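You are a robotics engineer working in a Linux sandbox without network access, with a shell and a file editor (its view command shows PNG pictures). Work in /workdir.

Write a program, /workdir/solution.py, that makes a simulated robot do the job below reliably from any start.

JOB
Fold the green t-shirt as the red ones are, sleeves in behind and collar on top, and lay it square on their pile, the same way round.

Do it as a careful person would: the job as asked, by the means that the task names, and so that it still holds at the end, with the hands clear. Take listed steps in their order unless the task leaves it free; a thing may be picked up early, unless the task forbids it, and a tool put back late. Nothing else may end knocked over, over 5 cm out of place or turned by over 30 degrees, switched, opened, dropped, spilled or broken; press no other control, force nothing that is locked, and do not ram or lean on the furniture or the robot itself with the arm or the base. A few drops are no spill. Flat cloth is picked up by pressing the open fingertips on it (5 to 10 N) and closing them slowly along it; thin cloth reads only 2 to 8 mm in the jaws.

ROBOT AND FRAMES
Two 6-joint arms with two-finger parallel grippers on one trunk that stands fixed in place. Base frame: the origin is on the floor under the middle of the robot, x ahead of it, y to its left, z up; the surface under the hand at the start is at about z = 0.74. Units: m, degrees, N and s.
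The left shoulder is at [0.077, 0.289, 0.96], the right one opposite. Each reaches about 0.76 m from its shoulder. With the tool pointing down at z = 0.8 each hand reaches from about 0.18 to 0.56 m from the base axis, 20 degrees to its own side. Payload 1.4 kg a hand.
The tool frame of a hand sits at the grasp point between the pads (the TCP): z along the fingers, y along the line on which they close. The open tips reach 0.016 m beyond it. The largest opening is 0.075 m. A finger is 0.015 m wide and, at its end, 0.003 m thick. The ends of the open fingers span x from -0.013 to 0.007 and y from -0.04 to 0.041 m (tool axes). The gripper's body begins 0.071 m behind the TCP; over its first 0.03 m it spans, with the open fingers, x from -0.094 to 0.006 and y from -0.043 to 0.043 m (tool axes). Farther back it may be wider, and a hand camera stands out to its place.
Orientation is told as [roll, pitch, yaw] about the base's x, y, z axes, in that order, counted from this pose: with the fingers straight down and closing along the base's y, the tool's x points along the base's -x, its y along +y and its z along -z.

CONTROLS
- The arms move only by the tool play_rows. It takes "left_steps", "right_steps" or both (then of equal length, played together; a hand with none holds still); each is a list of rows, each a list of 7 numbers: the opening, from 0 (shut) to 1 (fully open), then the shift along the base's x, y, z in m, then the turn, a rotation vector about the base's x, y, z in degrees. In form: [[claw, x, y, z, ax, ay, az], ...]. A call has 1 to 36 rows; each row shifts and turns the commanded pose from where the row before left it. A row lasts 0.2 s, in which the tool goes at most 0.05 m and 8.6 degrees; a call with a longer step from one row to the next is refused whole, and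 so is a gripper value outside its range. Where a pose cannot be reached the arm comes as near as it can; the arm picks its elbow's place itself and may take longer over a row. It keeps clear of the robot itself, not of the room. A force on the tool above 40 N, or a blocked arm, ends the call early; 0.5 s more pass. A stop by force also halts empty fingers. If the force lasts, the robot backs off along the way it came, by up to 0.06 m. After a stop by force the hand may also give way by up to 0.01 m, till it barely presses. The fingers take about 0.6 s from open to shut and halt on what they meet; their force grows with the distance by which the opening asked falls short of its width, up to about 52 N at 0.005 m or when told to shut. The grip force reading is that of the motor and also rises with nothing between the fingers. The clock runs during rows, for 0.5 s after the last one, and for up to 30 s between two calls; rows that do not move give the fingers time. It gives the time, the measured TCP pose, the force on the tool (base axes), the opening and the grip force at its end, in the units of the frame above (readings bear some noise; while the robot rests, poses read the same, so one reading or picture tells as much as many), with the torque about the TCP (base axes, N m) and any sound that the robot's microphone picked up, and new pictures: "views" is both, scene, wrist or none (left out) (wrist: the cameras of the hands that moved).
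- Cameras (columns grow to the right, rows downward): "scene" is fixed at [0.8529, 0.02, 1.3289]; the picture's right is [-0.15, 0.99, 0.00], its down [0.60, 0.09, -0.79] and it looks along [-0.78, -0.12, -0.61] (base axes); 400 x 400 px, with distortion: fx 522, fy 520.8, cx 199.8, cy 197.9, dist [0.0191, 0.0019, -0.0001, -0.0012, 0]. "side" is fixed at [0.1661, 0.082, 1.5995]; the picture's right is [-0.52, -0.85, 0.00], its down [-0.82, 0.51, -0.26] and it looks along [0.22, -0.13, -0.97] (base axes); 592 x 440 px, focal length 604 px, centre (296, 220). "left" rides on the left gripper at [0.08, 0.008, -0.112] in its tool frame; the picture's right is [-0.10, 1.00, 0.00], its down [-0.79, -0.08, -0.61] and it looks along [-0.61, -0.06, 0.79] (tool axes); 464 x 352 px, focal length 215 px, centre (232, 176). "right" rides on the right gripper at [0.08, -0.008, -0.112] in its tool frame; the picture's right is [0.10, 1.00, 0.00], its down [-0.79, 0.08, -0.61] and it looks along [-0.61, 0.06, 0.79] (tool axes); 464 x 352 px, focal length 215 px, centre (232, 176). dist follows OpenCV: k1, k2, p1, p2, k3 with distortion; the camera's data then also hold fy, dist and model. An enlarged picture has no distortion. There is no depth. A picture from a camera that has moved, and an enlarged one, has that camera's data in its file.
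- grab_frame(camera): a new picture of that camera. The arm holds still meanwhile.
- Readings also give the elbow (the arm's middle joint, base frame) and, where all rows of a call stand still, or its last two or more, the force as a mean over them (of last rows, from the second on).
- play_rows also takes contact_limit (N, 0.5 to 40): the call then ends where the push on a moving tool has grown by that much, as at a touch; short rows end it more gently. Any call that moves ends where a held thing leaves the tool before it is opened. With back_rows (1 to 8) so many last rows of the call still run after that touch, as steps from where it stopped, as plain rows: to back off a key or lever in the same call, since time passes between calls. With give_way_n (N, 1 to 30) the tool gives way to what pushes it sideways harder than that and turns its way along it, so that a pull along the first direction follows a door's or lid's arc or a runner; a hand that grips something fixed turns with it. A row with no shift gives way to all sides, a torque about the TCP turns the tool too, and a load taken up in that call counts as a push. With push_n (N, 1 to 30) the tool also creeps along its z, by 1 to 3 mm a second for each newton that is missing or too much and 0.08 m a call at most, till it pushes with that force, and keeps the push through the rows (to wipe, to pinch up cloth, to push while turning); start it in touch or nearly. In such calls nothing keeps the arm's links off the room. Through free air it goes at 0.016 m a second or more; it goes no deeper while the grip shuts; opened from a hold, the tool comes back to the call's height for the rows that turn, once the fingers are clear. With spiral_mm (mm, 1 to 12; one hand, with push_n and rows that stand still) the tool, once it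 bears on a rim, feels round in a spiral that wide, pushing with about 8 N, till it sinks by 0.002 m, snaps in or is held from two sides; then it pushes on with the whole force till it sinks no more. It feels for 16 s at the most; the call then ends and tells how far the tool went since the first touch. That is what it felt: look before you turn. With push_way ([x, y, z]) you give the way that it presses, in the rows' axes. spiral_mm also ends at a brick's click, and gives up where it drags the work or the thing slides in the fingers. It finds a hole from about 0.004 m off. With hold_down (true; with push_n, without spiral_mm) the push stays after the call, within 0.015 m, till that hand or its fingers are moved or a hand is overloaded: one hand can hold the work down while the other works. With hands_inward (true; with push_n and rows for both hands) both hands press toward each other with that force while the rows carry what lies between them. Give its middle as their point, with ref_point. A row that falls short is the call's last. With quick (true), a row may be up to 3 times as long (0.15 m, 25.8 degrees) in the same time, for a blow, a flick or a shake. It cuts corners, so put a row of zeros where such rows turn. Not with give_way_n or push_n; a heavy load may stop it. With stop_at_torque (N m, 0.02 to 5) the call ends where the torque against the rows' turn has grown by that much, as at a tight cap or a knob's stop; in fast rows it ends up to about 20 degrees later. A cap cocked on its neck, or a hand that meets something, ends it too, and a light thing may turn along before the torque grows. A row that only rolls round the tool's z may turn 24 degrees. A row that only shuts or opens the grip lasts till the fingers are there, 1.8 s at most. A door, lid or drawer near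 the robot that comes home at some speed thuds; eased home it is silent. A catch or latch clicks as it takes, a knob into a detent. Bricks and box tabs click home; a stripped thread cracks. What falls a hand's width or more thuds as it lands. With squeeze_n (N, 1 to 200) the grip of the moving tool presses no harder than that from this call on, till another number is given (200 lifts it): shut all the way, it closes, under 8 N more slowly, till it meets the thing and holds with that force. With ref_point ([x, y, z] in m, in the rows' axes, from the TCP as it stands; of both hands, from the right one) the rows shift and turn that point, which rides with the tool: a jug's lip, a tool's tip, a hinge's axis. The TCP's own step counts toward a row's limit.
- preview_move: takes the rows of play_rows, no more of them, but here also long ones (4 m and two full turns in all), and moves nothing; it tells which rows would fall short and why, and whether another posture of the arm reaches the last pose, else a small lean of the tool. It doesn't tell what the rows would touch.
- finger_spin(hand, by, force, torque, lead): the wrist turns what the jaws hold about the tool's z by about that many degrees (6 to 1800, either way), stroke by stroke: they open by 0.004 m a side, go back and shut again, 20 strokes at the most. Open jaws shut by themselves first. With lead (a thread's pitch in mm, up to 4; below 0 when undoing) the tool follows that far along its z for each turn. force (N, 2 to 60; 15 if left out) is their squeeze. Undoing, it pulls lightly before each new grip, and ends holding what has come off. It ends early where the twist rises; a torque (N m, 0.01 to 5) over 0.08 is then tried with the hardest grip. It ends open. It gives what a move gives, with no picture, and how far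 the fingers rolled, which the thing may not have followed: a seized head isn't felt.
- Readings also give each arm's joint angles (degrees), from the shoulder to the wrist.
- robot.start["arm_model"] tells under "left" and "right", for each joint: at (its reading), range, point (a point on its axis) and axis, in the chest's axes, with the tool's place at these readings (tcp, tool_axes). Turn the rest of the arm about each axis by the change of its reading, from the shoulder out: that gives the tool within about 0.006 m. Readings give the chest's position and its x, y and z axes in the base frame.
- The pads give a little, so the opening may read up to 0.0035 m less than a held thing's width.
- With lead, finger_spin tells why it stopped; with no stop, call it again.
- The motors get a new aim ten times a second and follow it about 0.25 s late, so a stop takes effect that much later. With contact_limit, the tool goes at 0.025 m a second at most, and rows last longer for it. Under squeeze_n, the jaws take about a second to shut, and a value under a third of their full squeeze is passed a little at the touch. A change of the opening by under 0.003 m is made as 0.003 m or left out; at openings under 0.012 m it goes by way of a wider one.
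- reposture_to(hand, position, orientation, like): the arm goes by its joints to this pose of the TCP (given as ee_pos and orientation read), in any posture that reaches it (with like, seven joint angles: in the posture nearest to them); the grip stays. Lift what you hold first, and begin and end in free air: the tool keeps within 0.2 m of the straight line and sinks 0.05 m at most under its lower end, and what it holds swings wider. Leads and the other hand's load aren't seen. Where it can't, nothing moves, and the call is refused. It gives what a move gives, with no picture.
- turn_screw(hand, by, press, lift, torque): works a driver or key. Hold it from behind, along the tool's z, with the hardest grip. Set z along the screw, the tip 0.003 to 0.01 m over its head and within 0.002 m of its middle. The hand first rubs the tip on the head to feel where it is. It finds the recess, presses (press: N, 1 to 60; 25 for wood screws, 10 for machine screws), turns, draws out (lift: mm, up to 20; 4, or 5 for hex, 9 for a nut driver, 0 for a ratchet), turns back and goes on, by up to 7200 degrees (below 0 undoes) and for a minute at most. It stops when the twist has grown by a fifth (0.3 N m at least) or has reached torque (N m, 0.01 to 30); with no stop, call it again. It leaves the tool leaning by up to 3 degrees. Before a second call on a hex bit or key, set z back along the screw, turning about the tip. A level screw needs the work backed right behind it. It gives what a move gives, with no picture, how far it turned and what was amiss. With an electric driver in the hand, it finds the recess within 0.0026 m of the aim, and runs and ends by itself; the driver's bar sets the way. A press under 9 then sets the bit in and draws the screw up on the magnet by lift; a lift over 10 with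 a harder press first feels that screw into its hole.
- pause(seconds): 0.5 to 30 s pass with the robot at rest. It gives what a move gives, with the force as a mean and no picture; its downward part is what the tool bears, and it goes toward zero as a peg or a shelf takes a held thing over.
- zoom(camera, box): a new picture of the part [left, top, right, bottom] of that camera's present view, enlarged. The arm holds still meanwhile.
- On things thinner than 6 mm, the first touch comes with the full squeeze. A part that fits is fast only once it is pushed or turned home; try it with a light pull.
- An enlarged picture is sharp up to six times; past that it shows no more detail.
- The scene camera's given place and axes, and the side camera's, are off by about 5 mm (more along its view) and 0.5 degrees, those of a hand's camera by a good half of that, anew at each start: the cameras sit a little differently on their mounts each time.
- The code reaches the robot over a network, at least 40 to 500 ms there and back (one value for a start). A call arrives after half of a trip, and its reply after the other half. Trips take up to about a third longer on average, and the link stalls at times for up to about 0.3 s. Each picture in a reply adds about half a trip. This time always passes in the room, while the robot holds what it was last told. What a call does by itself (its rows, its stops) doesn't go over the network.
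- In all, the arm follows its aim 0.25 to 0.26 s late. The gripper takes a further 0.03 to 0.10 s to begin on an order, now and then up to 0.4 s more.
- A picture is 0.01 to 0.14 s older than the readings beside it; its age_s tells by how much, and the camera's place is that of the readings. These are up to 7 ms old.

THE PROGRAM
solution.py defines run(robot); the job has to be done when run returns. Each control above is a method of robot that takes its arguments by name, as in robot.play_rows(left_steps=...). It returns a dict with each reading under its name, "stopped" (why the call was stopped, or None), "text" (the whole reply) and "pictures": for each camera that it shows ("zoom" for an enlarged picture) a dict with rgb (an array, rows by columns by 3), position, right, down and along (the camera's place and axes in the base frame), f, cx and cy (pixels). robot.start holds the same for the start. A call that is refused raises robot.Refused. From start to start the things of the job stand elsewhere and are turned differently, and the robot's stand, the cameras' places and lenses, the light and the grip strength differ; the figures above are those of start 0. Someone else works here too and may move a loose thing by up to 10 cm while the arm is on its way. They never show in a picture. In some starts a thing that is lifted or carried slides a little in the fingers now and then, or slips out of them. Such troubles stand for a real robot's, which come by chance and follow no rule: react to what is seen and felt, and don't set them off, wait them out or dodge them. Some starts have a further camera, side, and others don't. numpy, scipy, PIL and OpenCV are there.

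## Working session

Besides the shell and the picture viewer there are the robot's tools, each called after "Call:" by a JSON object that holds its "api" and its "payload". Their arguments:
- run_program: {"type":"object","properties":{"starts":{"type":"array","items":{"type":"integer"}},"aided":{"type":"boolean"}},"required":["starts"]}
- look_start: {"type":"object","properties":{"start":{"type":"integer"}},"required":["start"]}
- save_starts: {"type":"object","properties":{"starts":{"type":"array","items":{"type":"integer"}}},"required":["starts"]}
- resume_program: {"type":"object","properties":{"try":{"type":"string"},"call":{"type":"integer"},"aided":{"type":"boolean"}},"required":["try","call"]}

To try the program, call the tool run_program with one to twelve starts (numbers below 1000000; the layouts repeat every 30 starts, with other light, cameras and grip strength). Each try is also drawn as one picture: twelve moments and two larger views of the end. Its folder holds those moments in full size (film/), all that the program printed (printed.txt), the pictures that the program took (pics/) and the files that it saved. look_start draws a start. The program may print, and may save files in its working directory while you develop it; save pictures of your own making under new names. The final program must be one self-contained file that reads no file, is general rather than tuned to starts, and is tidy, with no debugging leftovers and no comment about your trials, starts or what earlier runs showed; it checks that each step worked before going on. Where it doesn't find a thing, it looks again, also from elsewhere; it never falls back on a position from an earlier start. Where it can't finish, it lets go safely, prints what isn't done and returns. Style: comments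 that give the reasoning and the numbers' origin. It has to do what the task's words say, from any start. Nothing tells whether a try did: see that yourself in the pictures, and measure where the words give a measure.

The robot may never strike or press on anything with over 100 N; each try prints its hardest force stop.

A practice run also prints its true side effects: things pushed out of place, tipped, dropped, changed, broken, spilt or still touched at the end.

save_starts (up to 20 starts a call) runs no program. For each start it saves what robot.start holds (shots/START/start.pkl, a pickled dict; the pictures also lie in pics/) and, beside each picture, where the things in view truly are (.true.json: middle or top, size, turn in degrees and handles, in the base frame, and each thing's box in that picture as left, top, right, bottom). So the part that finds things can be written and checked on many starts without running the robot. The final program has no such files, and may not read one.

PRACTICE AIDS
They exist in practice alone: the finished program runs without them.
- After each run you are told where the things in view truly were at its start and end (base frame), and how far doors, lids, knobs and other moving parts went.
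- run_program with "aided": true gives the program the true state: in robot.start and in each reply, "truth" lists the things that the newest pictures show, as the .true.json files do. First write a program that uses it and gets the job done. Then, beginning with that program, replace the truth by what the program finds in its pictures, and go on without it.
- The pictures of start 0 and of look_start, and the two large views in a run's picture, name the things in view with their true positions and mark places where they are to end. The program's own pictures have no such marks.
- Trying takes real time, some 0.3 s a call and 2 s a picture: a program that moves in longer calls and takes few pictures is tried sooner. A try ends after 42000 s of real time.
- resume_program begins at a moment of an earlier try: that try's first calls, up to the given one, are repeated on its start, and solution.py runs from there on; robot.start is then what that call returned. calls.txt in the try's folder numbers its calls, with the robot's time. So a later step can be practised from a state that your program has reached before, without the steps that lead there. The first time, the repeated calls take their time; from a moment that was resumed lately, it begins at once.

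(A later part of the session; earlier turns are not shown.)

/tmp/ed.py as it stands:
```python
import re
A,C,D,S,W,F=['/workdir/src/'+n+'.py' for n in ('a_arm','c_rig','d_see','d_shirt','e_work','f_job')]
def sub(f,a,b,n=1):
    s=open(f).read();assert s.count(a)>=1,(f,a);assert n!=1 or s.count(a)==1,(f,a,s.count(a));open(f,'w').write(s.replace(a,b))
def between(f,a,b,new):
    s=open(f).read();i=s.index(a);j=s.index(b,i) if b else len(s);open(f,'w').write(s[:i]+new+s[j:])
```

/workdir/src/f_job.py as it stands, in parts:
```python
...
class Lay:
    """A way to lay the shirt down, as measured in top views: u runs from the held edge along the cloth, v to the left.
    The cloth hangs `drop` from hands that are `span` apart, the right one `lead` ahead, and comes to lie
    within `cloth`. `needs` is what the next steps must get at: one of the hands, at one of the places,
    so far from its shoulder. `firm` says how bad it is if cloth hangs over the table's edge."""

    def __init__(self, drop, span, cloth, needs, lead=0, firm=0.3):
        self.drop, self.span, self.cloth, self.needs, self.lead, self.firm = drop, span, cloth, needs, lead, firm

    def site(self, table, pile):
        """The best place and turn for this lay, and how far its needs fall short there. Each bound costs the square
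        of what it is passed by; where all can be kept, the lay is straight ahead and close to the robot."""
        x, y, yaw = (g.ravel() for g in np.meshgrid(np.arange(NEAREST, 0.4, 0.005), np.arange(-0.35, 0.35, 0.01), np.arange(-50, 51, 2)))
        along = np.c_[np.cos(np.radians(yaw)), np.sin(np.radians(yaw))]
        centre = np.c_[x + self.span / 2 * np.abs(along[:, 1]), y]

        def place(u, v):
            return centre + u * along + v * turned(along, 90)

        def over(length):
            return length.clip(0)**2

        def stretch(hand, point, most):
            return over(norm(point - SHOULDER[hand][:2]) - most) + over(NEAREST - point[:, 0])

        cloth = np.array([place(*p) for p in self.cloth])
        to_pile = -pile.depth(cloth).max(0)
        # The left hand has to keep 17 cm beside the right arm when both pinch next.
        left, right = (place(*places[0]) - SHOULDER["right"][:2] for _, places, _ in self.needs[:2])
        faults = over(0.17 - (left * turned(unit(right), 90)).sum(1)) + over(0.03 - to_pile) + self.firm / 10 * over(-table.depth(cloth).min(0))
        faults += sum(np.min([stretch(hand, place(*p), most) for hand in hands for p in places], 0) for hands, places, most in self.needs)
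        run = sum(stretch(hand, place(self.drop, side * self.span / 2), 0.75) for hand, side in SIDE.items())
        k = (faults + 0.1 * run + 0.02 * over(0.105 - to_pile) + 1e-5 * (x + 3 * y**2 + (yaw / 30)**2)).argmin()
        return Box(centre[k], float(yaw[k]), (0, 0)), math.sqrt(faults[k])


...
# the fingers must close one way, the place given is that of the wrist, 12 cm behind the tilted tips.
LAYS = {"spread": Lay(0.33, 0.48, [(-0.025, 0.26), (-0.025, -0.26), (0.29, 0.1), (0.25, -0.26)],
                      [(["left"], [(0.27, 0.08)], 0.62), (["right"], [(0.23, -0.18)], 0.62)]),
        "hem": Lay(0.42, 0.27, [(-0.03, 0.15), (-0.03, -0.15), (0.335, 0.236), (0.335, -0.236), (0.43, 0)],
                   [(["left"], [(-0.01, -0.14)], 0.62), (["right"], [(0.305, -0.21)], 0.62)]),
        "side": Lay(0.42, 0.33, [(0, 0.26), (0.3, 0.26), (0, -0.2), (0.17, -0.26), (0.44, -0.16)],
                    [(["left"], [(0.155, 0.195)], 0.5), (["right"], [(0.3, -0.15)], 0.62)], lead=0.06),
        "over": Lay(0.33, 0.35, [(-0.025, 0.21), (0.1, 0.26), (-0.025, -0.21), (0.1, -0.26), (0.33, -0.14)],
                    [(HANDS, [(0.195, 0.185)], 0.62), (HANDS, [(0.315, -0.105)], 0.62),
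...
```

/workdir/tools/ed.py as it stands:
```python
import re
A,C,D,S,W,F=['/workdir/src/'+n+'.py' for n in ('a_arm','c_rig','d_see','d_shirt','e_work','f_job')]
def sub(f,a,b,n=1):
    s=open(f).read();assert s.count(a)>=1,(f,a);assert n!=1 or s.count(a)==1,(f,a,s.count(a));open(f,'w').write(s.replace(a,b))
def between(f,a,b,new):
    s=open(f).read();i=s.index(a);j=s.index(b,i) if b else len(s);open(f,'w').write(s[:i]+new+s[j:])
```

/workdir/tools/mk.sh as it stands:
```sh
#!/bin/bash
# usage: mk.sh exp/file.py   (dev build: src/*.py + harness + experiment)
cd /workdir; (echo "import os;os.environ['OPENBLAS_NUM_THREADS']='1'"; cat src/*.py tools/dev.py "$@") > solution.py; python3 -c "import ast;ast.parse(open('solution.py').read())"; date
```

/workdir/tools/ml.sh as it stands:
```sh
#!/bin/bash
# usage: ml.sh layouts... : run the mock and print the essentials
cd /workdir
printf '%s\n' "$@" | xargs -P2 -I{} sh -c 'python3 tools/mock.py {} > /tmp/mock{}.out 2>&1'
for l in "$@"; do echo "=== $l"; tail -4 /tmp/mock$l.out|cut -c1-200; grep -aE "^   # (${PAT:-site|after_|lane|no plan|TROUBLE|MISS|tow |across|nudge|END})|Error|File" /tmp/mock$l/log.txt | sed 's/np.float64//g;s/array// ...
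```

```bash
cd /workdir && cat src/d_see.py src/d_shirt.py; cat tools/mock.py
```

```text
# ---------------------------------------------------------------- seeing

def disc(radius):
    return cv2.getStructuringElement(cv2.MORPH_ELLIPSE, (2 * round(radius) + 1,) * 2)


def colours(view):
    """Green cloth, red cloth, wood and white print. The bounds lie midway between the
    log green/red of red cloth (-0.9), of wood (-0.25) and of green cloth (0.4)."""
    green_red, green_blue, light = chroma(view.rgb)
    green = (green_red > 0.05) & (green_blue > 0.16)
    red = (green_red < -0.58) & (green_blue < 0.25)
    wood = (green_red > -0.55) & (green_red <= 0.05) & (green_blue > 0.24) & (light > 3.6)
    white = (green_red > -0.3) & (green_blue < 0.16) & (light > 4.6)
    return np.dstack([green, red, wood, white]).astype(np.float32)


def patch(mask, grid, gap):
    """The largest piece of a mask, with gaps and holes (the print) closed."""
    mask = cv2.morphologyEx(mask.astype(np.uint8), cv2.MORPH_OPEN, disc(1))
    mask = cv2.morphologyEx(mask, cv2.MORPH_CLOSE, disc(gap / 2 / grid.step))
    contours, _ = cv2.findContours(mask, cv2.RETR_EXTERNAL, cv2.CHAIN_APPROX_NONE)
    if not contours:
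        return mask > 0, np.zeros((0, 2))
    contour = max(contours, key=cv2.contourArea)
    return cv2.fillPoly(np.zeros_like(mask), [contour], 1) > 0, grid.to_xy(contour[:, 0])


def even_outline(outline, step=0.005):
    """An outline smoothed and in even steps, with its outward normals."""
    closed = np.vstack([outline, outline[:1]])
    along = np.r_[0, np.cumsum(norm(np.diff(closed, axis=0)))]
    stops = np.arange(0, along[-1], step)
    points = gaussian_filter1d(np.c_[[np.interp(stops, along, x) for x in closed.T]].T, 0.8, axis=0, mode="wrap")
    normals = turned(unit(np.roll(points, -2, 0) - np.roll(points, 2, 0)), 90)
    return points, normals * np.sign(((points - points.mean(0)) * normals).sum())


class TopView:
    """Several pictures laid onto one level plane. Steep and near ones count most, as they
    misplace raised cloth least. Colours that are none of the known ones don't count."""

    def __init__(self, views, grid, z=TABLE + 0.003, slant=1.7):
        self.views, self.grid, self.z = views, grid, z
        votes, total = np.zeros(grid.shape + (4,), np.float32), np.zeros(grid.shape, np.float32)
        for view in views:
            weight = view.sees(grid, slant, z) / ((0.2 + view.slant(grid)**2) * (view.C[2] - z))**2
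            votes += view.warp(colours(view), grid, z) * weight[..., None]
            total += weight
        known = votes[..., :3].sum(2)
        self.seen = total > 0
        self.green, self.red, self.wood = np.moveaxis(votes[..., :3] > 0.5 * known[..., None] + 1e-6, -1, 0)
        self.white = votes[..., 3] > 0.5 * total + 1e-6
        amid = cv2.morphologyEx(self.green.astype(np.uint8), cv2.MORPH_CLOSE, disc(0.03 / grid.step)) > 0
        # Round the thick edge of the folded shirt the print runs out of sight, and leaves wide gaps.
        self.shirt, self.outline = patch(self.green | self.white & amid, grid, 0.045 if z > TABLE + 0.01 else 0.008)
        self.area = self.shirt.sum() * grid.step**2
        self.printed = (cv2.erode(self.shirt.astype(np.uint8), disc(0.012 / grid.step)) > 0) & (self.white | self.wood)
        self.rim, self.normals = even_outline(self.outline) if self.area > 0.001 else np.zeros((2, 0, 2))

    def unseen(self):
        """Points just outside the shirt's outline that no picture shows."""
        beyond = self.rim + 0.012 * self.normals
        return beyond[~self.grid.look_up(self.seen, beyond)]

    def inward(self, tip):
        """The direction from a point of the outline into the cloth, and how much of the
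        ground round that point is cloth: a half at an edge, a quarter at a corner."""
        cloth = self.grid.xy[self.shirt]
        near = cloth[norm(cloth - tip) < 0.045]
        return unit(near.mean(0) - tip), len(near) * self.grid.step**2 / (math.pi * 0.045**2)

    def creases(self, box):
        """The area of sharp dark lines inside the outline and the box, where one layer ends on another."""
        grid = Grid((self.rim.min(0) + self.rim.max(0)) / 2, np.ptp(self.rim, axis=0).max() / 2, 0.001)
        view = max(self.views, key=lambda v: (v.sees(grid, 1.7, self.z) / ((0.2 + v.slant(grid)**2) * (v.C[2] - self.z))**2).mean())
        green = (view.warp(colours(view)[..., 0], grid, self.z) > 0.9) & view.sees(grid, 3, self.z)
        light = view.warp(chroma(view.rgb)[2], grid, self.z)
        dark = cv2.morphologyEx(np.where(green, light, np.median(light[green])), cv2.MORPH_BLACKHAT, disc(10)) > 0.3
        plain = cv2.erode(grid.fill(self.outline), disc(10), borderValue=0) & cv2.erode(green.astype(np.uint8), disc(3))
        return (dark * plain * grid.fill(box.corners())).sum() * grid.step**2

    def drift(self, view, xy):
        """How far from here a close view shows the cloth round xy, and what share
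        of that neighbourhood still differs once this shift is allowed for."""
        near, wide = Grid(xy, 0.07, 0.002), Grid(xy, 0.11, 0.002)
        green, red, wood, _ = np.moveaxis(view.warp(colours(view), near, self.z), -1, 0)
        heed = view.sees(near, 2, self.z) * np.exp(-(norm(near.xy - xy) / 0.045)**2)
        heed = heed / (heed.sum() + 1)
        expected = cv2.GaussianBlur(self.grid.look_up(self.shirt, wide.xy).astype(np.float32), (0, 0), 1)
        differs = (heed * green).sum() + cv2.matchTemplate(expected, np.float32(heed * (red + wood - green)), cv2.TM_CCORR)
        shifts = Grid((0, 0), 0.04, 0.002).to_xy(np.dstack(np.meshgrid(np.arange(41), np.arange(41)))) * -1
        best = np.unravel_index((differs + 0.8 * norm(shifts)).argmin(), differs.shape)
        return shifts[best], differs[best]


class Box:
    """A rectangle on the table; `size` is along `yaw` and across it."""

    def __init__(self, centre, yaw, size):
        self.centre, self.yaw, self.size = np.asarray(centre, float), yaw, np.asarray(size, float)

    def local(self, xy):
        return turned(np.asarray(xy)[..., :2] - self.centre, -self.yaw)

    def world(self, uv):
        return turned(uv, self.yaw) + self.centre

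    def depth(self, xy):
        """How far inside the points lie; below 0 outside."""
        return (self.size / 2 - np.abs(self.local(xy))).min(-1)

    def corners(self):
        return self.world(np.array([[1, 1], [1, -1], [-1, -1], [-1, 1]]) * self.size / 2)


def area(box, step=0.06):
    """Points all over a Box."""
    u, v = (np.linspace(-side / 2, side / 2, int(side / step) + 2) for side in box.size)
    return box.world(np.dstack(np.meshgrid(u, v)).reshape(-1, 2))


def best_rectangle(score):
    """The corners (row, column) of the upright rectangle with the greatest sum; the second lies just outside."""
    sums, found = cv2.integral(score), []
    for top in range(len(score)):
        bands = sums[top:] - sums[top]
        gains = bands - np.minimum.accumulate(bands, axis=1)
        rows, right = np.unravel_index(gains.argmax(), gains.shape)
        found.append((gains[rows, right], (top, bands[rows, :right + 1].argmin()), (top + rows, right)))
    return np.array(max(found)[1:])


def find_table(views):
    """The rectangle on which nearly all views agree to see wood or cloth. The floor and the walls may
    have a like colour, but lie off the table's plane, so that the views disagree and blur their edges."""
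    grid = Grid((0.5, 0), 1.1, 0.008)
    votes, total = np.zeros(grid.shape, np.float32), np.zeros(grid.shape, np.float32)
    for view in views:
        seen = view.sees(grid, 3)
        votes += view.warp(colours(view)[..., :3].sum(2), grid) * seen
        total += seen
    middle, sure = (np.array(grid.shape) - 1) / 2, cv2.GaussianBlur(votes / (total + 1), (0, 0), 0.8)

    def upright(image, yaw):
        return cv2.warpAffine(image, cv2.getRotationMatrix2D(middle, -yaw, 1), grid.shape)

    # Turned the right way, the table's edges make sharp steps in the sums of the rows and the columns.
    yaw = max(np.arange(-45, 45, 0.5), key=lambda yaw: sum((np.diff(upright(sure, yaw).sum(axis))**4).sum() for axis in (0, 1)))
    first, beyond = best_rectangle(upright(cv2.morphologyEx(votes / (total + 0.01), cv2.MORPH_CLOSE, disc(3)), yaw) - 0.85)
    return Box(grid.to_xy(middle) + turned(middle - (first + beyond - 1) / 2, yaw) * grid.step, yaw, (beyond - first) * grid.step)


def find_pile(views, grid, z):
    """The red pile as a Box whose yaw points to the collars, or None."""
    top = TopView(views, grid, z, 2.5)
    mask, outline = patch(top.red, grid, 0.03)
    if mask.sum() * grid.step**2 < 0.02:
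        return None
    _, size, angle = cv2.minAreaRect(outline.astype(np.float32))
    pile = Box(outline.mean(0), angle + 90 * (size[1] > size[0]), (0, 0))
    # The outermost hundredth on each side is left out, as rounded corners and fringes lie there.
    low, high = np.percentile(pile.local(grid.xy[mask]), [1, 99], axis=0)
    pile = Box(pile.world((low + high) / 2), pile.yaw, (high - low) / 0.98)
    # The print is on the chest, below the collar, and runs on round the fold.
    printed = pile.local(grid.xy[(pile.depth(grid.xy) > 0.012) & mask & ~top.red])
    if len(printed) and printed[:, 0].mean() > 0:
        pile.yaw += 180
    pile.yaw = wrap(pile.yaw)
    return pile


# ---------------------------------------------------------------- the shirt's shape
# The flat shirt, as measured in top views: u runs from the hem to the collar, v to the side.

HEM_CORNER = np.array([0, 0.152])
ARMPIT = np.array([0.252, 0.155])
CUFF = np.array([0.25, 0.198])
SLEEVE_TIP = np.array([0.335, 0.236])
SHOULDER_SEAM = np.array([0.392, 0.13])
COLLAR_TIP = np.array([0.428, 0.048])
NECK = np.array([0.412, 0])
PRINT = np.array([0.25, 0])
HALF_OUTLINE = [("hem", np.zeros(2)), ("side", HEM_CORNER), ("sleeve", ARMPIT), ("sleeve", CUFF), ("sleeve", SLEEVE_TIP),
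                ("shoulder", SHOULDER_SEAM), ("neck", COLLAR_TIP), (None, NECK)]
FLAT = np.array([p for _, p in HALF_OUTLINE] + [p * [1, -1] for _, p in HALF_OUTLINE[-2:0:-1]])


def flat_rim():
    """Points 1 cm apart round the flat shirt, their outward normals and what they belong to."""
    points, normals, parts = [], [], []
    for side in (1, -1):
        for (part, a), (_, b) in zip(HALF_OUTLINE, HALF_OUTLINE[1:]):
            count = round(norm(b - a) / 0.01)
            points += [(a + (b - a) * (k + 0.5) / count) * [1, side] for k in range(count)]
            normals += [turned(unit(b - a), 90) * [1, side]] * count
            parts += [part + "+-"[side < 0]] * count
    return np.array(points), np.array(normals), np.array(parts)


RIM, RIM_NORMALS, RIM_PARTS = flat_rim()


class Lie(Box):
    """A way in which the flat shirt may lie, fitted to as much of an outline as it explains.
    With `about`, a place on the shirt, only the rim near that place counts."""

    def __init__(self, centre, yaw, top, about=None):
        super().__init__(centre, yaw, (0, 0))
        self.top = top
        heed = np.ones(len(RIM)) if about is None else np.exp(-(norm(RIM - about) / 0.13)**2)
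        for slack in (0.028, 0.021, 0.017, 0.014, 0.014, 0.014):
            rim, out = self.world(RIM), turned(RIM_NORMALS, self.yaw)
            apart = norm(rim[:, None] - top.rim) + 0.04 * (1 - out @ top.normals.T)
            self.fits = np.exp(-(apart.min(1) / slack)**2)
            pivot = heed @ rim / heed.sum()
            slopes = np.c_[out, (turned(rim - pivot, 90) * out).sum(1)]
            misses = ((top.rim[apart.argmin(1)] - rim) * out).sum(1)
            step = np.linalg.solve(slopes.T @ (slopes * (heed * self.fits)[:, None]) + np.diag([0.3, 0.3, 0.01]),
                                   slopes.T @ (misses * heed * self.fits))
            self.centre = pivot + step[:2] + turned(self.centre - pivot, math.degrees(step[2]))
            self.yaw = wrap(self.yaw + math.degrees(step[2]))
        self.share = heed @ self.fits / heed.sum()
        # The length of rim that is found, less a charge for cloth outside the shirt's shape.
        beyond = (top.shirt & (top.grid.fill(self.world(FLAT)) == 0)).sum() * top.grid.step**2
        self.merit = 0.01 * self.fits.sum() - 12 * beyond

    def near(self, place):
        """The fit round one place. A pleat across the chest brings the two ends up to 9 cm closer."""
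        slides = np.array([0, 0.03, 0.06, 0.09]) * np.sign(PRINT[0] - place[0])
        return max((Lie(self.world([slide, 0]), self.yaw, self.top, place) for slide in slides), key=lambda fit: fit.share)

    def shows(self, *parts):
        """How much of these parts' rim is found in the outline, from 0 to 1."""
        return self.fits[np.isin(RIM_PARTS, parts)].mean()

    def corner(self, place, outward, within):
        """The outline's outermost point near a corner of the shirt, or None."""
        rim = self.local(self.top.rim)
        near = np.flatnonzero(norm(rim - place) < within)
        return self.top.rim[near[(rim[near] @ outward).argmax()]] if len(near) else None

    def hem_corner(self, side):
        return self.corner(HEM_CORNER * [1, side], [-1, 0.6 * side], 0.09)

    def sleeve_tip(self, side):
        return self.corner(SLEEVE_TIP * [1, side], [0.5, side], 0.1)

    def print_shows(self):
        """The area of print on the chest."""
        return (np.abs(self.local(self.top.grid.xy[self.top.printed]) - PRINT) < 0.11).all(1).sum() * self.top.grid.step**2


def find_lies(top):
    """The likely ways in which the shirt lies, best first. Each pair of a rim point and an
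    outline point that face the same way votes for a place; the best are then refined."""
    points, normals = top.rim, top.normals
    corner, found = points.mean(0) - 0.6, []
    for yaw in range(0, 360, 6):
        i, j = np.nonzero(turned(RIM_NORMALS, yaw) @ normals.T > 0.94)
        cells = ((points[j] - turned(RIM[i], yaw) - corner) / 0.008).astype(int).clip(0, 149)
        votes = np.bincount(cells[:, 0] * 150 + cells[:, 1], minlength=150**2).reshape(150, 150)
        votes = cv2.GaussianBlur(votes.astype(np.float32), (0, 0), 1)
        found.append((votes.max(), corner + 0.008 * (np.array(divmod(votes.argmax(), 150)) + 0.5), yaw))
    peaks = [fit for k, fit in enumerate(found) if fit[0] >= max(found[k - 1][0], found[(k + 1) % 60][0])]
    lies = [Lie(centre, yaw, top) for _, centre, yaw in sorted(peaks, key=lambda fit: -fit[0])[:10]]
    return sorted(lies, key=lambda lie: -lie.merit)
# kinematic stand-in for the robot: catches crashes, refused rows and unreachable poses. usage: mock.py room_id
import sys,os,shutil
src=open('/workdir/solution.py').read()
D='/tmp/mock'+sys.argv[1];os.makedirs(D,exist_ok=True);shutil.rmtree(D);os.makedirs(D);os.chdir(D)
exec(compile(src,'/workdir/solution.py','exec'))
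Calibration.SAG=0;Calibration.fit=lambda s,v:([s.place(x) for x in v],1000)[1]
LAY={'0':((0.41,-0.431),0,(0.44,0.03)),'2':((0.51,-0.73),0,(0.47,-0.3)),'9':((0.36,-0.48),0,(0.33,-0.03)),'27':((0.46,-0.73),0,(0.48,-0.35)),
 '10':((0.126,-0.595),-45,(0.39,-0.32)),'16':((0.725,-0.08),45,(0.45,0.225)),'25':((0.80,-0.15),45,(0.54,0.12)),'20':((0.731,0.41),90,(0.32,0.36))}
class Mock:
    class Refused(Exception): pass
    def __init__(s,lay):
        c,yaw,heap=LAY[lay];s.pile=Box(c,yaw,(0.229,0.189));s.table=Box(s.pile.world([0.185,0.35]),yaw,(0.8,1.12))
        s.g=Grid((0.5,0),1.2,0.003);s.shape=np.array([[.1,0],[.05,.09],[-.04,.11],[-.12,.02],[-.08,-.07],[.04,-.12]])+heap
        s.cmd={h:forward(h,np.array([30,15,85,78,90,30.])) for h in HANDS};s.w={h:0.075 for h in HANDS};s.t=0;s.span=0.5;s.hold={h:0 for h in HANDS};s.paint();s.start=s.reply(HANDS)
    def paint(s):
        im=np.zeros(s.g.shape+(3,),np.uint8)+np.uint8([120,118,115]);im[s.g.fill(s.table.corners())>0]=(200,160,105)
        im[s.g.fill(s.pile.corners())>0]=(150,55,55);im[s.g.fill(Box(s.pile.world([-.04,0]),s.pile.yaw,(.09,.03)).corners())>0]=(220,220,215)
        im[s.g.fill(s.shape)>0]=(60,92,60)
        if getattr(s,'print_',None) is not None: im[s.g.fill(s.print_)>0]=(220,220,215)
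        s.im=im
    def actual(s,h):
        p,R=s.cmd[h];low=(p+R@TIP)[2]-0.01*math.hypot(R[0,2],R[1,2])
        if all(s.hold.values()):
            d=s.cmd[OTHER[h]][0]-p;over=norm(d)-s.span
            if over>0 and inverse(h,p+unit(d)*over/2,R) is not None: p=p+unit(d)*over/2
        return p+[0,0,max(0,TABLE-low)],R
    def pic(s,h):
        p,R=s.actual(h);k=SIDE[h]
        along=unit(R@[-0.61,-0.06*k,0.79]);right=unit(R@[-0.1*k,1,0]);right=unit(right-along*(right@along));down=np.cross(along,right)
        C=p+R@[0.08,0.008*k,-0.112];K=np.array([[215,0,231.5],[0,215,175.5],[0,0,1]]);x,y=s.g.corner-C[:2]
        A=np.array([[0,-s.g.step,x],[-s.g.step,0,y],[0,0,TABLE-C[2]]])
        rgb=cv2.warpPerspective(s.im,K@np.array([right,down,along])@A,(464,352))
        return dict(rgb=rgb,position=C,right=right,down=down,along=along,f=215,cx=232,cy=176)
    def reply(s,cams=()):
        r=dict(time=s.t,stopped=None,text='',pictures={h:s.pic(h) for h in cams})
        for h in HANDS:
            p,R=s.actual(h);q=inverse(h,p,R)
            r[h+'_ee_pos']=p;r[h+'_joint angles']=np.insert(q,2,0);r[h+'_gripper_width']=s.w[h];r[h+'_ft_force']=[0,0,0]
        return r
    def grab_frame(s,camera): return dict(pictures=s.reply([camera])['pictures'])
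    def reposture_to(s,hand,position,orientation,like):
        s.cmd[hand]=(np.array(position),Rotation.from_euler('xyz',orientation,degrees=True).as_matrix()@DOWN);s.t+=2;return s.reply()
    def preview_move(s,**kw): return dict(text='fine')
    def pause(s,seconds): s.t+=seconds;return s.reply()
    def play_rows(s,views='none',quick=False,**kw):
        st={h:np.array(kw[h+'_steps']) for h in HANDS if h+'_steps' in kw};n={len(v) for v in st.values()};assert len(n)==1;n=n.pop();assert 1<=n<=36
        for i in range(n):
            for h,v in st.items():
                r=v[i];m=3 if quick else 1;assert 0<=r[0]<=1 and norm(r[1:4])<=0.05*m and norm(r[4:])<=8.6*m,r
                p,R=s.cmd[h];s.cmd[h]=(p+r[1:4],Rotation.from_rotvec(r[4:],degrees=True).as_matrix()@R)
                q=inverse(h,*s.cmd[h])
                if q is None or (q<LOW-.01).any() or (q>HIGH+.01).any(): print('!! out of range',h,i,q,s.cmd[h][0])
                if r[0]>0.05: s.w[h]=r[0]*0.075;s.hold[h]=0
                elif s.w[h]>0.004: s.hold[h]=s.cmd[h][0][2]<0.84;s.w[h]=0.003*s.hold[h];s.span=max(0.3,norm(s.cmd['left'][0]-s.cmd['right'][0])+0.05)
                c,rad=body(h,inverse(h,*s.actual(h)))
                if (c[3:,2]-rad[3:]).min()<TABLE-0.005: print('!! low',h,(c[:,2]-rad).round(3))
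            g=gap({h:inverse(h,*s.actual(h)) for h in HANDS})
            if g<0.01: (a,ra),(b,rb)=(body(h,inverse(h,*s.actual(h))) for h in HANDS);G=norm(a[:,None]-b)-ra[:,None]-rb;print('!! arms near',round(g,3),_N[0],i,np.unravel_index(G.argmin(),G.shape))
        s.t+=n*0.2+0.6
        return s.reply(list(st) if views!='none' else ())
M=Mock(sys.argv[1])
variant=lambda r:int(os.environ.get('V',0))
_tr=trace
def trace(tag,*a,**d):
    _tr(tag,*a)
    if tag=='pinched': mock_hook(M,a,d);M.paint()
RNG=np.random.default_rng(int(os.environ.get('S',0)));N=float(os.environ.get('N',0))
def mock_hook(M,a,d):
    import inspect
    fr={f.function:f.frame for f in inspect.stack()};J=fr['pinch'].f_locals['self'];M.print_=None
    def up(b): M.shape=b.world(FLAT);M.print_=Box(b.world(PRINT),0,(.05,.05)).corners()
    def bund(b): M.shape=b.corners();M.print_=Box(b.world([-.04,-.012]),0,(.06,.06)).corners()
    def site(n,uv,yaw): s=J.sites[n];return Box(s.world(uv)+N*RNG.normal(0,.01,2),s.yaw+yaw+N*RNG.normal(0,2),(0,0))
    if 'trail' in fr:
        L=fr['trail'].f_locals;t=Box(L['end'],heading(L['end']-L['high']),(0,0));k=.38 if L['hand']=='right' else .47
        M.shape=t.world(np.array([[0,0],[-.15,.05],[-k+.12,.12],[-k,0.04],[-k+.1,-.06],[-.1,-.04]]))
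    elif 'spread' in fr: b=site('spread',[.275,-.06],176);M.shape=b.world(np.c_[FLAT[:,0].clip(None,.3),FLAT[:,1]])
    elif 'lay_by_side' in fr: up(site('side',[.175,0.2],-87))
    elif 'lay_by_hem' in fr: up(site('hem',[-.012,0],3))
    elif 'turn_over' in fr: M.b=b=site('over',[.08,.205],-88);M.shape=b.world(np.c_[FLAT[:,0],FLAT[:,1].clip(-0.088)])
    elif 'fold_far_side' in fr:
        M.shape=M.b.world(np.c_[FLAT[:,0],FLAT[:,1].clip(-0.088,0.095)])
        if len(a[0])==1: M.shape=M.b.world([(0,-.088),(0,.152),(.05,.15),(.3,.1),(.4,.095),(.428,.048),(.428,-.048),(.4,-.088)])
    elif 'fold_hem_corner' in fr: M.shape=M.b.world(np.c_[FLAT[:,0],FLAT[:,1].clip(-0.088,0.095)])
    elif 'fold_in_half' in fr: bund(Box(M.b.world([0.105,0]),M.b.yaw+180,(0.21,0.185)))
    elif 'hand_across' in fr: L=fr['hand_across'].f_locals;bund(trailed(L['bundle'],L['hitch'],L['pull']))
    elif 'onto_pile' in fr: bund(Box(M.pile.world([0,0.015]),M.pile.yaw+7,(.22,.18)))
    elif 'nudge' in fr: bund(Box(M.pile.world([0,0.002]),M.pile.yaw+1,(.22,.18)))
def overdue(job): return len(job.history)>11 or job.history.count('nudge') and len(job.history)>job.history.index('nudge')+1 or job.history[-1:]==['pile'] and _N[0]>700
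try: run(M)
finally:
    if len(sys.argv)>2: print(open('log.txt').read())
    print('time',M.t,'calls',_N[0],'cpu',time.process_time())
```

```bash
cd /workdir && cat tools/dev.py exp/e17.py
```

```text
# ======================= development harness (not part of the final program)
import time, pickle, os, traceback
cv2.setNumThreads(1)
np.set_printoptions(precision=3, suppress=True, linewidth=200)
_T0 = time.time()
_N = [0]
def log(*a):
    with open('log.txt', 'a') as f: print(*a, file=f)
def _plain(v):
    if isinstance(v, dict): return {k: _plain(x) for k, x in v.items()}
    if isinstance(v, (list, tuple)): return [_plain(x) for x in v]
    if type(v).__module__ in ('numpy', 'builtins') : return v
    return {'__cls__': type(v).__name__, **{k: _plain(x) for k, x in vars(v).items() if k not in ('robot', 'xy', 'reply')}}
def trace(tag, *a, **data):
    log('   #', tag, *a)
    if data:
        with open(f'tr_{_N[0]:03d}_{tag}.pkl', 'wb') as f: pickle.dump(_plain(dict(data, truth=_TR[0], call=_N[0])), f)
_TR = [None];_RED = {}
class Recorder:
    def __init__(s, robot): s._r = robot; s.start = robot.start; s.Refused = robot.Refused; s._truth(robot.start)
    def _truth(s, r):
        for t in r.get('truth') or []:
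            if 'red' in t['name']:
                k, now = round(t['centre'][2], 2) > 0.76, (t['centre'][:2], t['yaw'])
                if _RED.get(k) != now: _RED[k] = now; log('   R', 'top' if k else 'low', *now)
            if 'green' in t['name'] and t != _TR[0]:
                _TR[0] = t; log('   T', {k: t.get(k) for k in ('own_corners', 'neck', 'top_z')})
    def __getattr__(s, name):
        def call(**kw):
            r = getattr(s._r, name)(**kw); _N[0] += 1
            o = f"{_N[0]} [{r.get('time', 0):.1f}|{time.time()-_T0:.0f}] {name}"
            if name == 'play_rows':
                for h in HANDS:
                    if h + '_steps' in kw: o += f" {h[0]}{len(kw[h+'_steps'])}:{np.array(r[h+'_ee_pos'])} F{r[h+'_ft_force']} w{r[h+'_gripper_width']}"
            for k, v in r.items():
                if k not in ('stopped', 'text', 'time', 'pictures', 'truth', 'chest position', 'chest axes', 'arm_model', 'stops so far', 'taken') and not k.startswith(('left_', 'right_')) and 'joints allow' not in k: o += f' |!! {k}: {v}'
            if r.get('stopped'): o += ' STOPPED'
            log(o); s._truth(r)
            return r
        return call

def snap(rig,tag,cams=('scene','side')):
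    for c in cams:
        if c in rig.robot.start['pictures']:
            cv2.imwrite(f's_{_N[0]:03d}_{tag}_{c}.jpg',rig.robot.grab_frame(camera=c)['pictures'][c]['rgb'][...,::-1])
def variant(robot):
    p=robot.start['left_ee_pos']
    m=re.search(r'start(\d+)',os.getcwd())
    return int(m.group(1)) if m else int(round(abs(p[0])*1e4+abs(p[1])*1e4))
def guarded(f):
    def run(robot):
        try: f(Recorder(robot))
        except Exception as e:
            log(traceback.format_exc());print('EXC',repr(e)[:80])
    return run
def overdue(job):
    last=job.history[-1] if job.history else ''
    return time.time()-_T0>(6600 if last in ('over','strip','half') else 4800) and last not in ('pile','nudge') or time.time()-_T0>7200
run=guarded(run)
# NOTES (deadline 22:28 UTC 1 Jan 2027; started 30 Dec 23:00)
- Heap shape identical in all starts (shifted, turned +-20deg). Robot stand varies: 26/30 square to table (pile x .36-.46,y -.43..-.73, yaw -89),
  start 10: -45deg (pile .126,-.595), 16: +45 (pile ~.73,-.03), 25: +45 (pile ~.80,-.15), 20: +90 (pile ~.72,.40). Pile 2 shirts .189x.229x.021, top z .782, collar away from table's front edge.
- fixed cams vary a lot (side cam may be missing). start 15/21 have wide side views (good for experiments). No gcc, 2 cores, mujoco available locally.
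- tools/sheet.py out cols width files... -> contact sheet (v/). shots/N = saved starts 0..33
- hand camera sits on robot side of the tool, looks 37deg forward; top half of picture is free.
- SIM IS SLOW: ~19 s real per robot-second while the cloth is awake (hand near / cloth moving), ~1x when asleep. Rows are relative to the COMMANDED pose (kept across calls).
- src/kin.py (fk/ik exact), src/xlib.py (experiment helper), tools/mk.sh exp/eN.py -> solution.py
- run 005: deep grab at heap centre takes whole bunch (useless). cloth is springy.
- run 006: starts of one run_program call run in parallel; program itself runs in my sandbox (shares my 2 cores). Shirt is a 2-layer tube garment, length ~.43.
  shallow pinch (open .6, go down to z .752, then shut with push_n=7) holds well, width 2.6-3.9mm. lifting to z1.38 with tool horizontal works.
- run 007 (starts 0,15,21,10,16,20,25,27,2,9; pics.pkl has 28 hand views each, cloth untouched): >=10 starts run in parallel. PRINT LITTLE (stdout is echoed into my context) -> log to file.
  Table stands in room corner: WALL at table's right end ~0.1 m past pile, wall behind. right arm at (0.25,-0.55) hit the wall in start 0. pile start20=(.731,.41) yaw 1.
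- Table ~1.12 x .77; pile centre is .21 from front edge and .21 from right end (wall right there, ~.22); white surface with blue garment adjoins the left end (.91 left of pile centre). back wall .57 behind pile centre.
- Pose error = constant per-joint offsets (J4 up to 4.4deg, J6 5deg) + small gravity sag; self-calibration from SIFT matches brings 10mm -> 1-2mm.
PLAN: calibrate -> lowest-point regrasps on table until diagonal (sleeve tip + opposite hem corner) -> 2-hand lay-down -> fit folded template -> hem corners -> lay face down
  -> side folds -> half fold -> ONE-handed carry to pile (left arm can't reach it).
```

```bash
cd /workdir && cat > /tmp/p1.py <<'E'
exec(open('/workdir/tools/ed.py').read())
sub(F,'''        cloth = np.array([place(*p) for p in self.cloth])
''','''        cloth = np.array([place(*p) for p in np.linspace(self.cloth, np.roll(self.cloth, 1, 0), 3, endpoint=False).reshape(-1, 2)])
''')
sub(F,'[(-0.025, 0.26), (-0.025, -0.26), (0.29, 0.1), (0.25, -0.26)]','[(-0.025, 0.26), (0.29, 0.1), (0.25, -0.26), (-0.025, -0.26)]')
sub(F,'[(-0.03, 0.15), (-0.03, -0.15), (0.335, 0.236), (0.335, -0.236), (0.43, 0)]','[(-0.03, 0.15), (0.335, 0.236), (0.43, 0), (0.335, -0.236), (-0.03, -0.15)]')
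sub(F,'[(0, 0.26), (0.3, 0.26), (0, -0.2), (0.17, -0.26), (0.44, -0.16)]','[(0, 0.26), (0.3, 0.26), (0.44, -0.16), (0.17, -0.26), (0, -0.2)]')
sub(F,'[(-0.025, 0.21), (0.1, 0.26), (-0.025, -0.21), (0.1, -0.26), (0.33, -0.14)]','[(-0.025, 0.21), (0.1, 0.26), (0.24, 0.21), (0.33, -0.14), (0.1, -0.26), (-0.025, -0.21)]')
sub(F,'within `cloth`.','within the outline `cloth`.')
E
python3 /tmp/p1.py; tools/mk.sh exp/e17.py; time H=40 tools/ml.sh 16 10; grep -a -A25 "# tow" /tmp/mock16/log.txt | cut -c1-200 | tail -40
```

```text
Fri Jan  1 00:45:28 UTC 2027
=== 16
Not done: the green shirt isn't folded and on the pile. In the end, the shirt lies out of reach.
time 220.99999999999986 calls 260 cpu 15.735297682

 site spread [0.295 0.29 ] 0.0 0.006 |
 site hem [0.313 0.34 ] -14.0 0.001 |
 site side [0.27 0.24] 0.0 0.028 |
 site over [0.304 0.25 ] 8.0 0.0 |
 after_start 2 0.0329 | lane [0.295 0.29 ] 0.0 {'left': 0.39, 'right': 0.39} |
 after_spread 4 0.0991 | lane [0.313 0.34 ] -14.0 {'left': 0.45, 'right': 0.41} |
 after_hem 2 0.14 | lane [0.27 0.24] 0.0 {'left': 0.48, 'right': 0.41} |
 after_side 4 0.1402 | lane [0.304 0.25 ] 8.0 {'left': 0.39, 'right': 0.37} |
 after_over 2 0.1069 | no plan {'left': ([0.492, 0.464]), 'right': ([0.617, 0.181])} | no plan {'left': ([0.492, 0.464]), 'right': ([0.616, 0.174])} |
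 after_strip 2 0.086 |
 after_strip 2 0.0747 | no plan {'left': ([0.349, 0.059]), 'right': ([0.501, 0.088])} | no plan {'left': ([0.349, 0.059]), 'right': ([0.501, 0.088])} |
 after_half 2 0.0378 | tow [79, 72, 64, 57, 51, 44] 44 0.74 | tow [79, 72, 64, 57, 51, 44] 51 0.77 | tow [79, 72, 64, 57, 51, 44] 57 0.78 | tow [79, 72, 64, 57, 51, 44] 64 0.8 | tow [79, 72, 64, 57, 51, 44] 72 0.81 | tow [79, 72, 64, 57, 51, 44] 79 0.83 | no plan [0.456 0.282] | across [ 0.028 -0.158] -20 |
 after_across 2 0.0356 | tow [104, 97, 90, 84, 75, 64] 64 0.74 |
 after_pile | TROUBLE the shirt lies out of reach |
 after_spread 2 0.0391 | TROUBLE the shirt lies out of reach | END isn't folded and on the pile |

=== 10
!! out of range left 1 None [0.581 0.013 0.877]
EXC TypeError("'NoneType' object is not subscriptable")
time 33.8 calls 82 cpu 6.588701422

 site spread [ 0.39 -0.24] 30.0 0.018 |
 site hem [ 0.331 -0.02 ] -22.0 0.023 |
 site side [ 0.347 -0.32 ] 28.0 0.013 |
 site over [ 0.373 -0.11 ] -36.0 0.012 | TROUBLE the arms are in each other's way |le "/workdir/solution.py", line 1929, in run |le "/workdir/solution.py", line 1884, in advance |le "/workdir/solution.py", line 1385, in lay_out |le "/workdir/solution.py", line 1032, in touch_table |le "/workdir/solution.py", line 1034, in touch_

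227 [187.8|13] play_rows l8:[0.445 0.256 1.194] F[0, 0, 0] w0.03 r8:[0.4   0.023 1.123] F[0, 0, 0] w0.03
228 [0.0|13] grab_frame
229 [0.0|13] grab_frame
230 [0.0|13] grab_frame
231 [0.0|13] grab_frame
   # after_across 2 0.0356
   # box [0.431 0.224] 79.7 [0.198 0.174] out 0.001 in 0.002 creases 0.0
232 [189.2|13] play_rows r4:[ 0.541 -0.103  1.194] F[0, 0, 0] w0.03
233 [0.0|13] grab_frame
234 [0.0|13] grab_frame
235 [190.4|13] play_rows r3:[ 0.58  -0.19   1.125] F[0, 0, 0] w0.03
236 [0.0|13] grab_frame
237 [0.0|13] grab_frame
   # pile {'centre': array([ 0.709, -0.084]), 'yaw': 45.0, 'size': array([0.215, 0.177])}
   # tow [104, 97, 90, 84, 75, 64] 64 0.74
238 [192.4|13] play_rows l7:[0.244 0.455 1.039] F[0, 0, 0] w0.03 r7:[0.47  0.125 0.84 ] F[0, 0, 0] w0.045
239 [0.0|13] grab_frame
240 [0.0|13] grab_frame
   # hover {'right': (array([-0.012, -0.002]), np.float64(0.030544780412637307))} {'right': array([ 0.,  0., -0.])}
241 [196.0|14] play_rows r15:[0.443 0.102 0.757] F[0, 0, 0] w0.003
   # pinched {'right': (array([0.453, 0.102, 0.745]), array([0.481, 0.126]), 5, 34.0, 0.003)}
242 [202.0|14] play_rows r27:[ 0.687 -0.206  0.808] F[0, 0, 0] w0.003
243 [0.0|14] grab_frame
244 [204.0|14] play_rows r7:[ 0.684 -0.221  0.917] F[0, 0, 0] w0.045
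245 [205.6|14] play_rows r5:[ 0.552 -0.236  1.223] F[0, 0, 0] w0.03
246 [0.0|14] grab_frame
247 [0.0|14] grab_frame
   # pile {'centre': array([ 0.709, -0.084]), 'yaw': 45.0, 'size': array([0.215, 0.177])}
   # after_pile
   # box [ 0.686 -0.087] 52.2 [0.197 0.16 ] out 0.002 in 0.002 creases 0.0
   # lies [-0.017  0.014] 7.2 [0.198 0.16 ] askew 0.048 out 0.002 fill 1.02 chest [-0.036 -0.01 ] creases 0.0
   # fault isn't of the pile's size
   # lie 0.36 53 0.032
   # TROUBLE the shirt lies out of reach
248 [206.8|15] play_rows l3:[0.244 0.455 1.044] F[0, 0, 0] w0.045 r3:[ 0.552 -0.236  1.228] F[0, 0, 0] w0.045
249 [208.0|15] play_rows l3:[0.244 0.455 1.044] F[0, 0, 0] w0.045 r3:[ 0.552 -0.236  1.228] F[0, 0, 0] w0.045
250 [210.0|15] reposture_to
   # reset right [ 0. -0.  0.  0.  0.  0.]
251 [212.0|15] reposture_to
   # reset left [ 0. -0.  0.  0.  0.  0.]
real	0m16.203s
user	0m21.847s
sys	0m0.766s
```

```bash
cd /workdir && tail -32 /tmp/mock10/log.txt | cut -c1-220
```

```text
Trouble: the arms are in each other's way

During handling of the above exception, another exception occurred:

Traceback (most recent call last):
  File "/workdir/solution.py", line 1999, in run
    try: f(Recorder(robot))
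         ~^^^^^^^^^^^^^^^^^
  File "/workdir/solution.py", line 1940, in run
    job.stand_back()
    ~~~~~~~~~~~~~~^^
  File "/workdir/solution.py", line 1183, in stand_back
    rig.shove({hand: max(0, TABLE + 0.16 - rig.tip(hand)[2]) for hand in HANDS})
    ~~~~~~~~~^^^^^^^^^^^^^^^^^^^^^^^^^^^^^^^^^^^^^^^^^^^^^^^^^^^^^^^^^^^^^^^^^^^
  File "/workdir/solution.py", line 582, in shove
    self.reply = self.robot.play_rows(**{hand + "_steps": [[self.grip[hand], 0, 0, float(rise) / count, 0, 0, 0]] * count
                 ~~~~~~~~~~~~~~~~~~~~^^^^^^^^^^^^^^^^^^^^^^^^^^^^^^^^^^^^^^^^^^^^^^^^^^^^^^^^^^^^^^^^^^^^^^^^^^^^^^^^^^^^
  File "/workdir/solution.py", line 1977, in call
    r = getattr(s._r, name)(**kw); _N[0] += 1
  File "/workdir/tools/mock.py", line 55, in play_rows
    c,rad=body(h,inverse(h,*s.actual(h)))
          ~~~~^^^^^^^^^^^^^^^^^^^^^^^^^^^
  File "/workdir/solution.py", line 147, in body
    (shoulder, elbow, wrist, centre, tcp), R = chain(hand, q)
                                               ~~~~~^^^^^^^^^
  File "/workdir/solution.py", line 91, in chain
    R = rz(-SIDE[hand] * q[0])
                         ~^^^
TypeError: 'NoneType' object is not subscriptable
```

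```bash
cd /workdir && grep -an -B14 -A14 "TROUBLE" /tmp/mock10/log.txt | cut -c1-220 | head -50
```

```text
76-74 [0.0|2] grab_frame
77-75 [0.0|2] grab_frame
78-76 [0.0|2] grab_frame
79-77 [0.0|2] grab_frame
80-   # room 1000 {'left': array([0., 0., 0.]), 'right': array([0., 0., 0.])} {'centre': array([ 0.493, -0.46 ]), 'yaw': np.float64(-45.0), 'size': array([0.76 , 1.096])} {'centre': array([ 0.14 , -0.582]), 'yaw': 131.42
81-   # site spread [ 0.39 -0.24] 30.0 0.018
82-   # site hem [ 0.331 -0.02 ] -22.0 0.023
83-   # site side [ 0.347 -0.32 ] 28.0 0.013
84-   # site over [ 0.373 -0.11 ] -36.0 0.012
85-78 [28.0|6] play_rows l8:[0.581 0.013 0.837] F[0, 0, 0] w0.03 r8:[ 0.244 -0.455  1.039] F[0, 0, 0] w0.03
86-79 [29.0|6] play_rows l2:[0.581 0.013 0.782] F[0, 0, 0] w0.03
87-80 [31.6|6] play_rows l10:[0.581 0.013 0.757] F[0, 0, 0] w0.03
88-   # touch left [0.59  0.008] 29.0 -1.1102230246251565e-16
89-81 [32.6|6] play_rows l2:[0.581 0.013 0.837] F[0, 0, 0] w0.03
90:   # TROUBLE the arms are in each other's way
91-82 [33.8|6] play_rows l3:[0.581 0.013 0.842] F[0, 0, 0] w0.045 r3:[ 0.244 -0.455  1.044] F[0, 0, 0] w0.045
92-Traceback (most recent call last):
93-  File "/workdir/solution.py", line 1929, in run
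94-    if job.advance(patient=step < 30):
95-       ~~~~~~~~~~~^^^^^^^^^^^^^^^^^^^
96-  File "/workdir/solution.py", line 1884, in advance
97-    self.lay_out()
98-    ~~~~~~~~~~~~^^
99-  File "/workdir/solution.py", line 1385, in lay_out
100-    self.touch_table(HANDS)
101-    ~~~~~~~~~~~~~~~~^^^^^^^
102-  File "/workdir/solution.py", line 1032, in touch_table
103-    self.touch_table([hand])
104-    ~~~~~~~~~~~~~~~~^^^^^^^^
```

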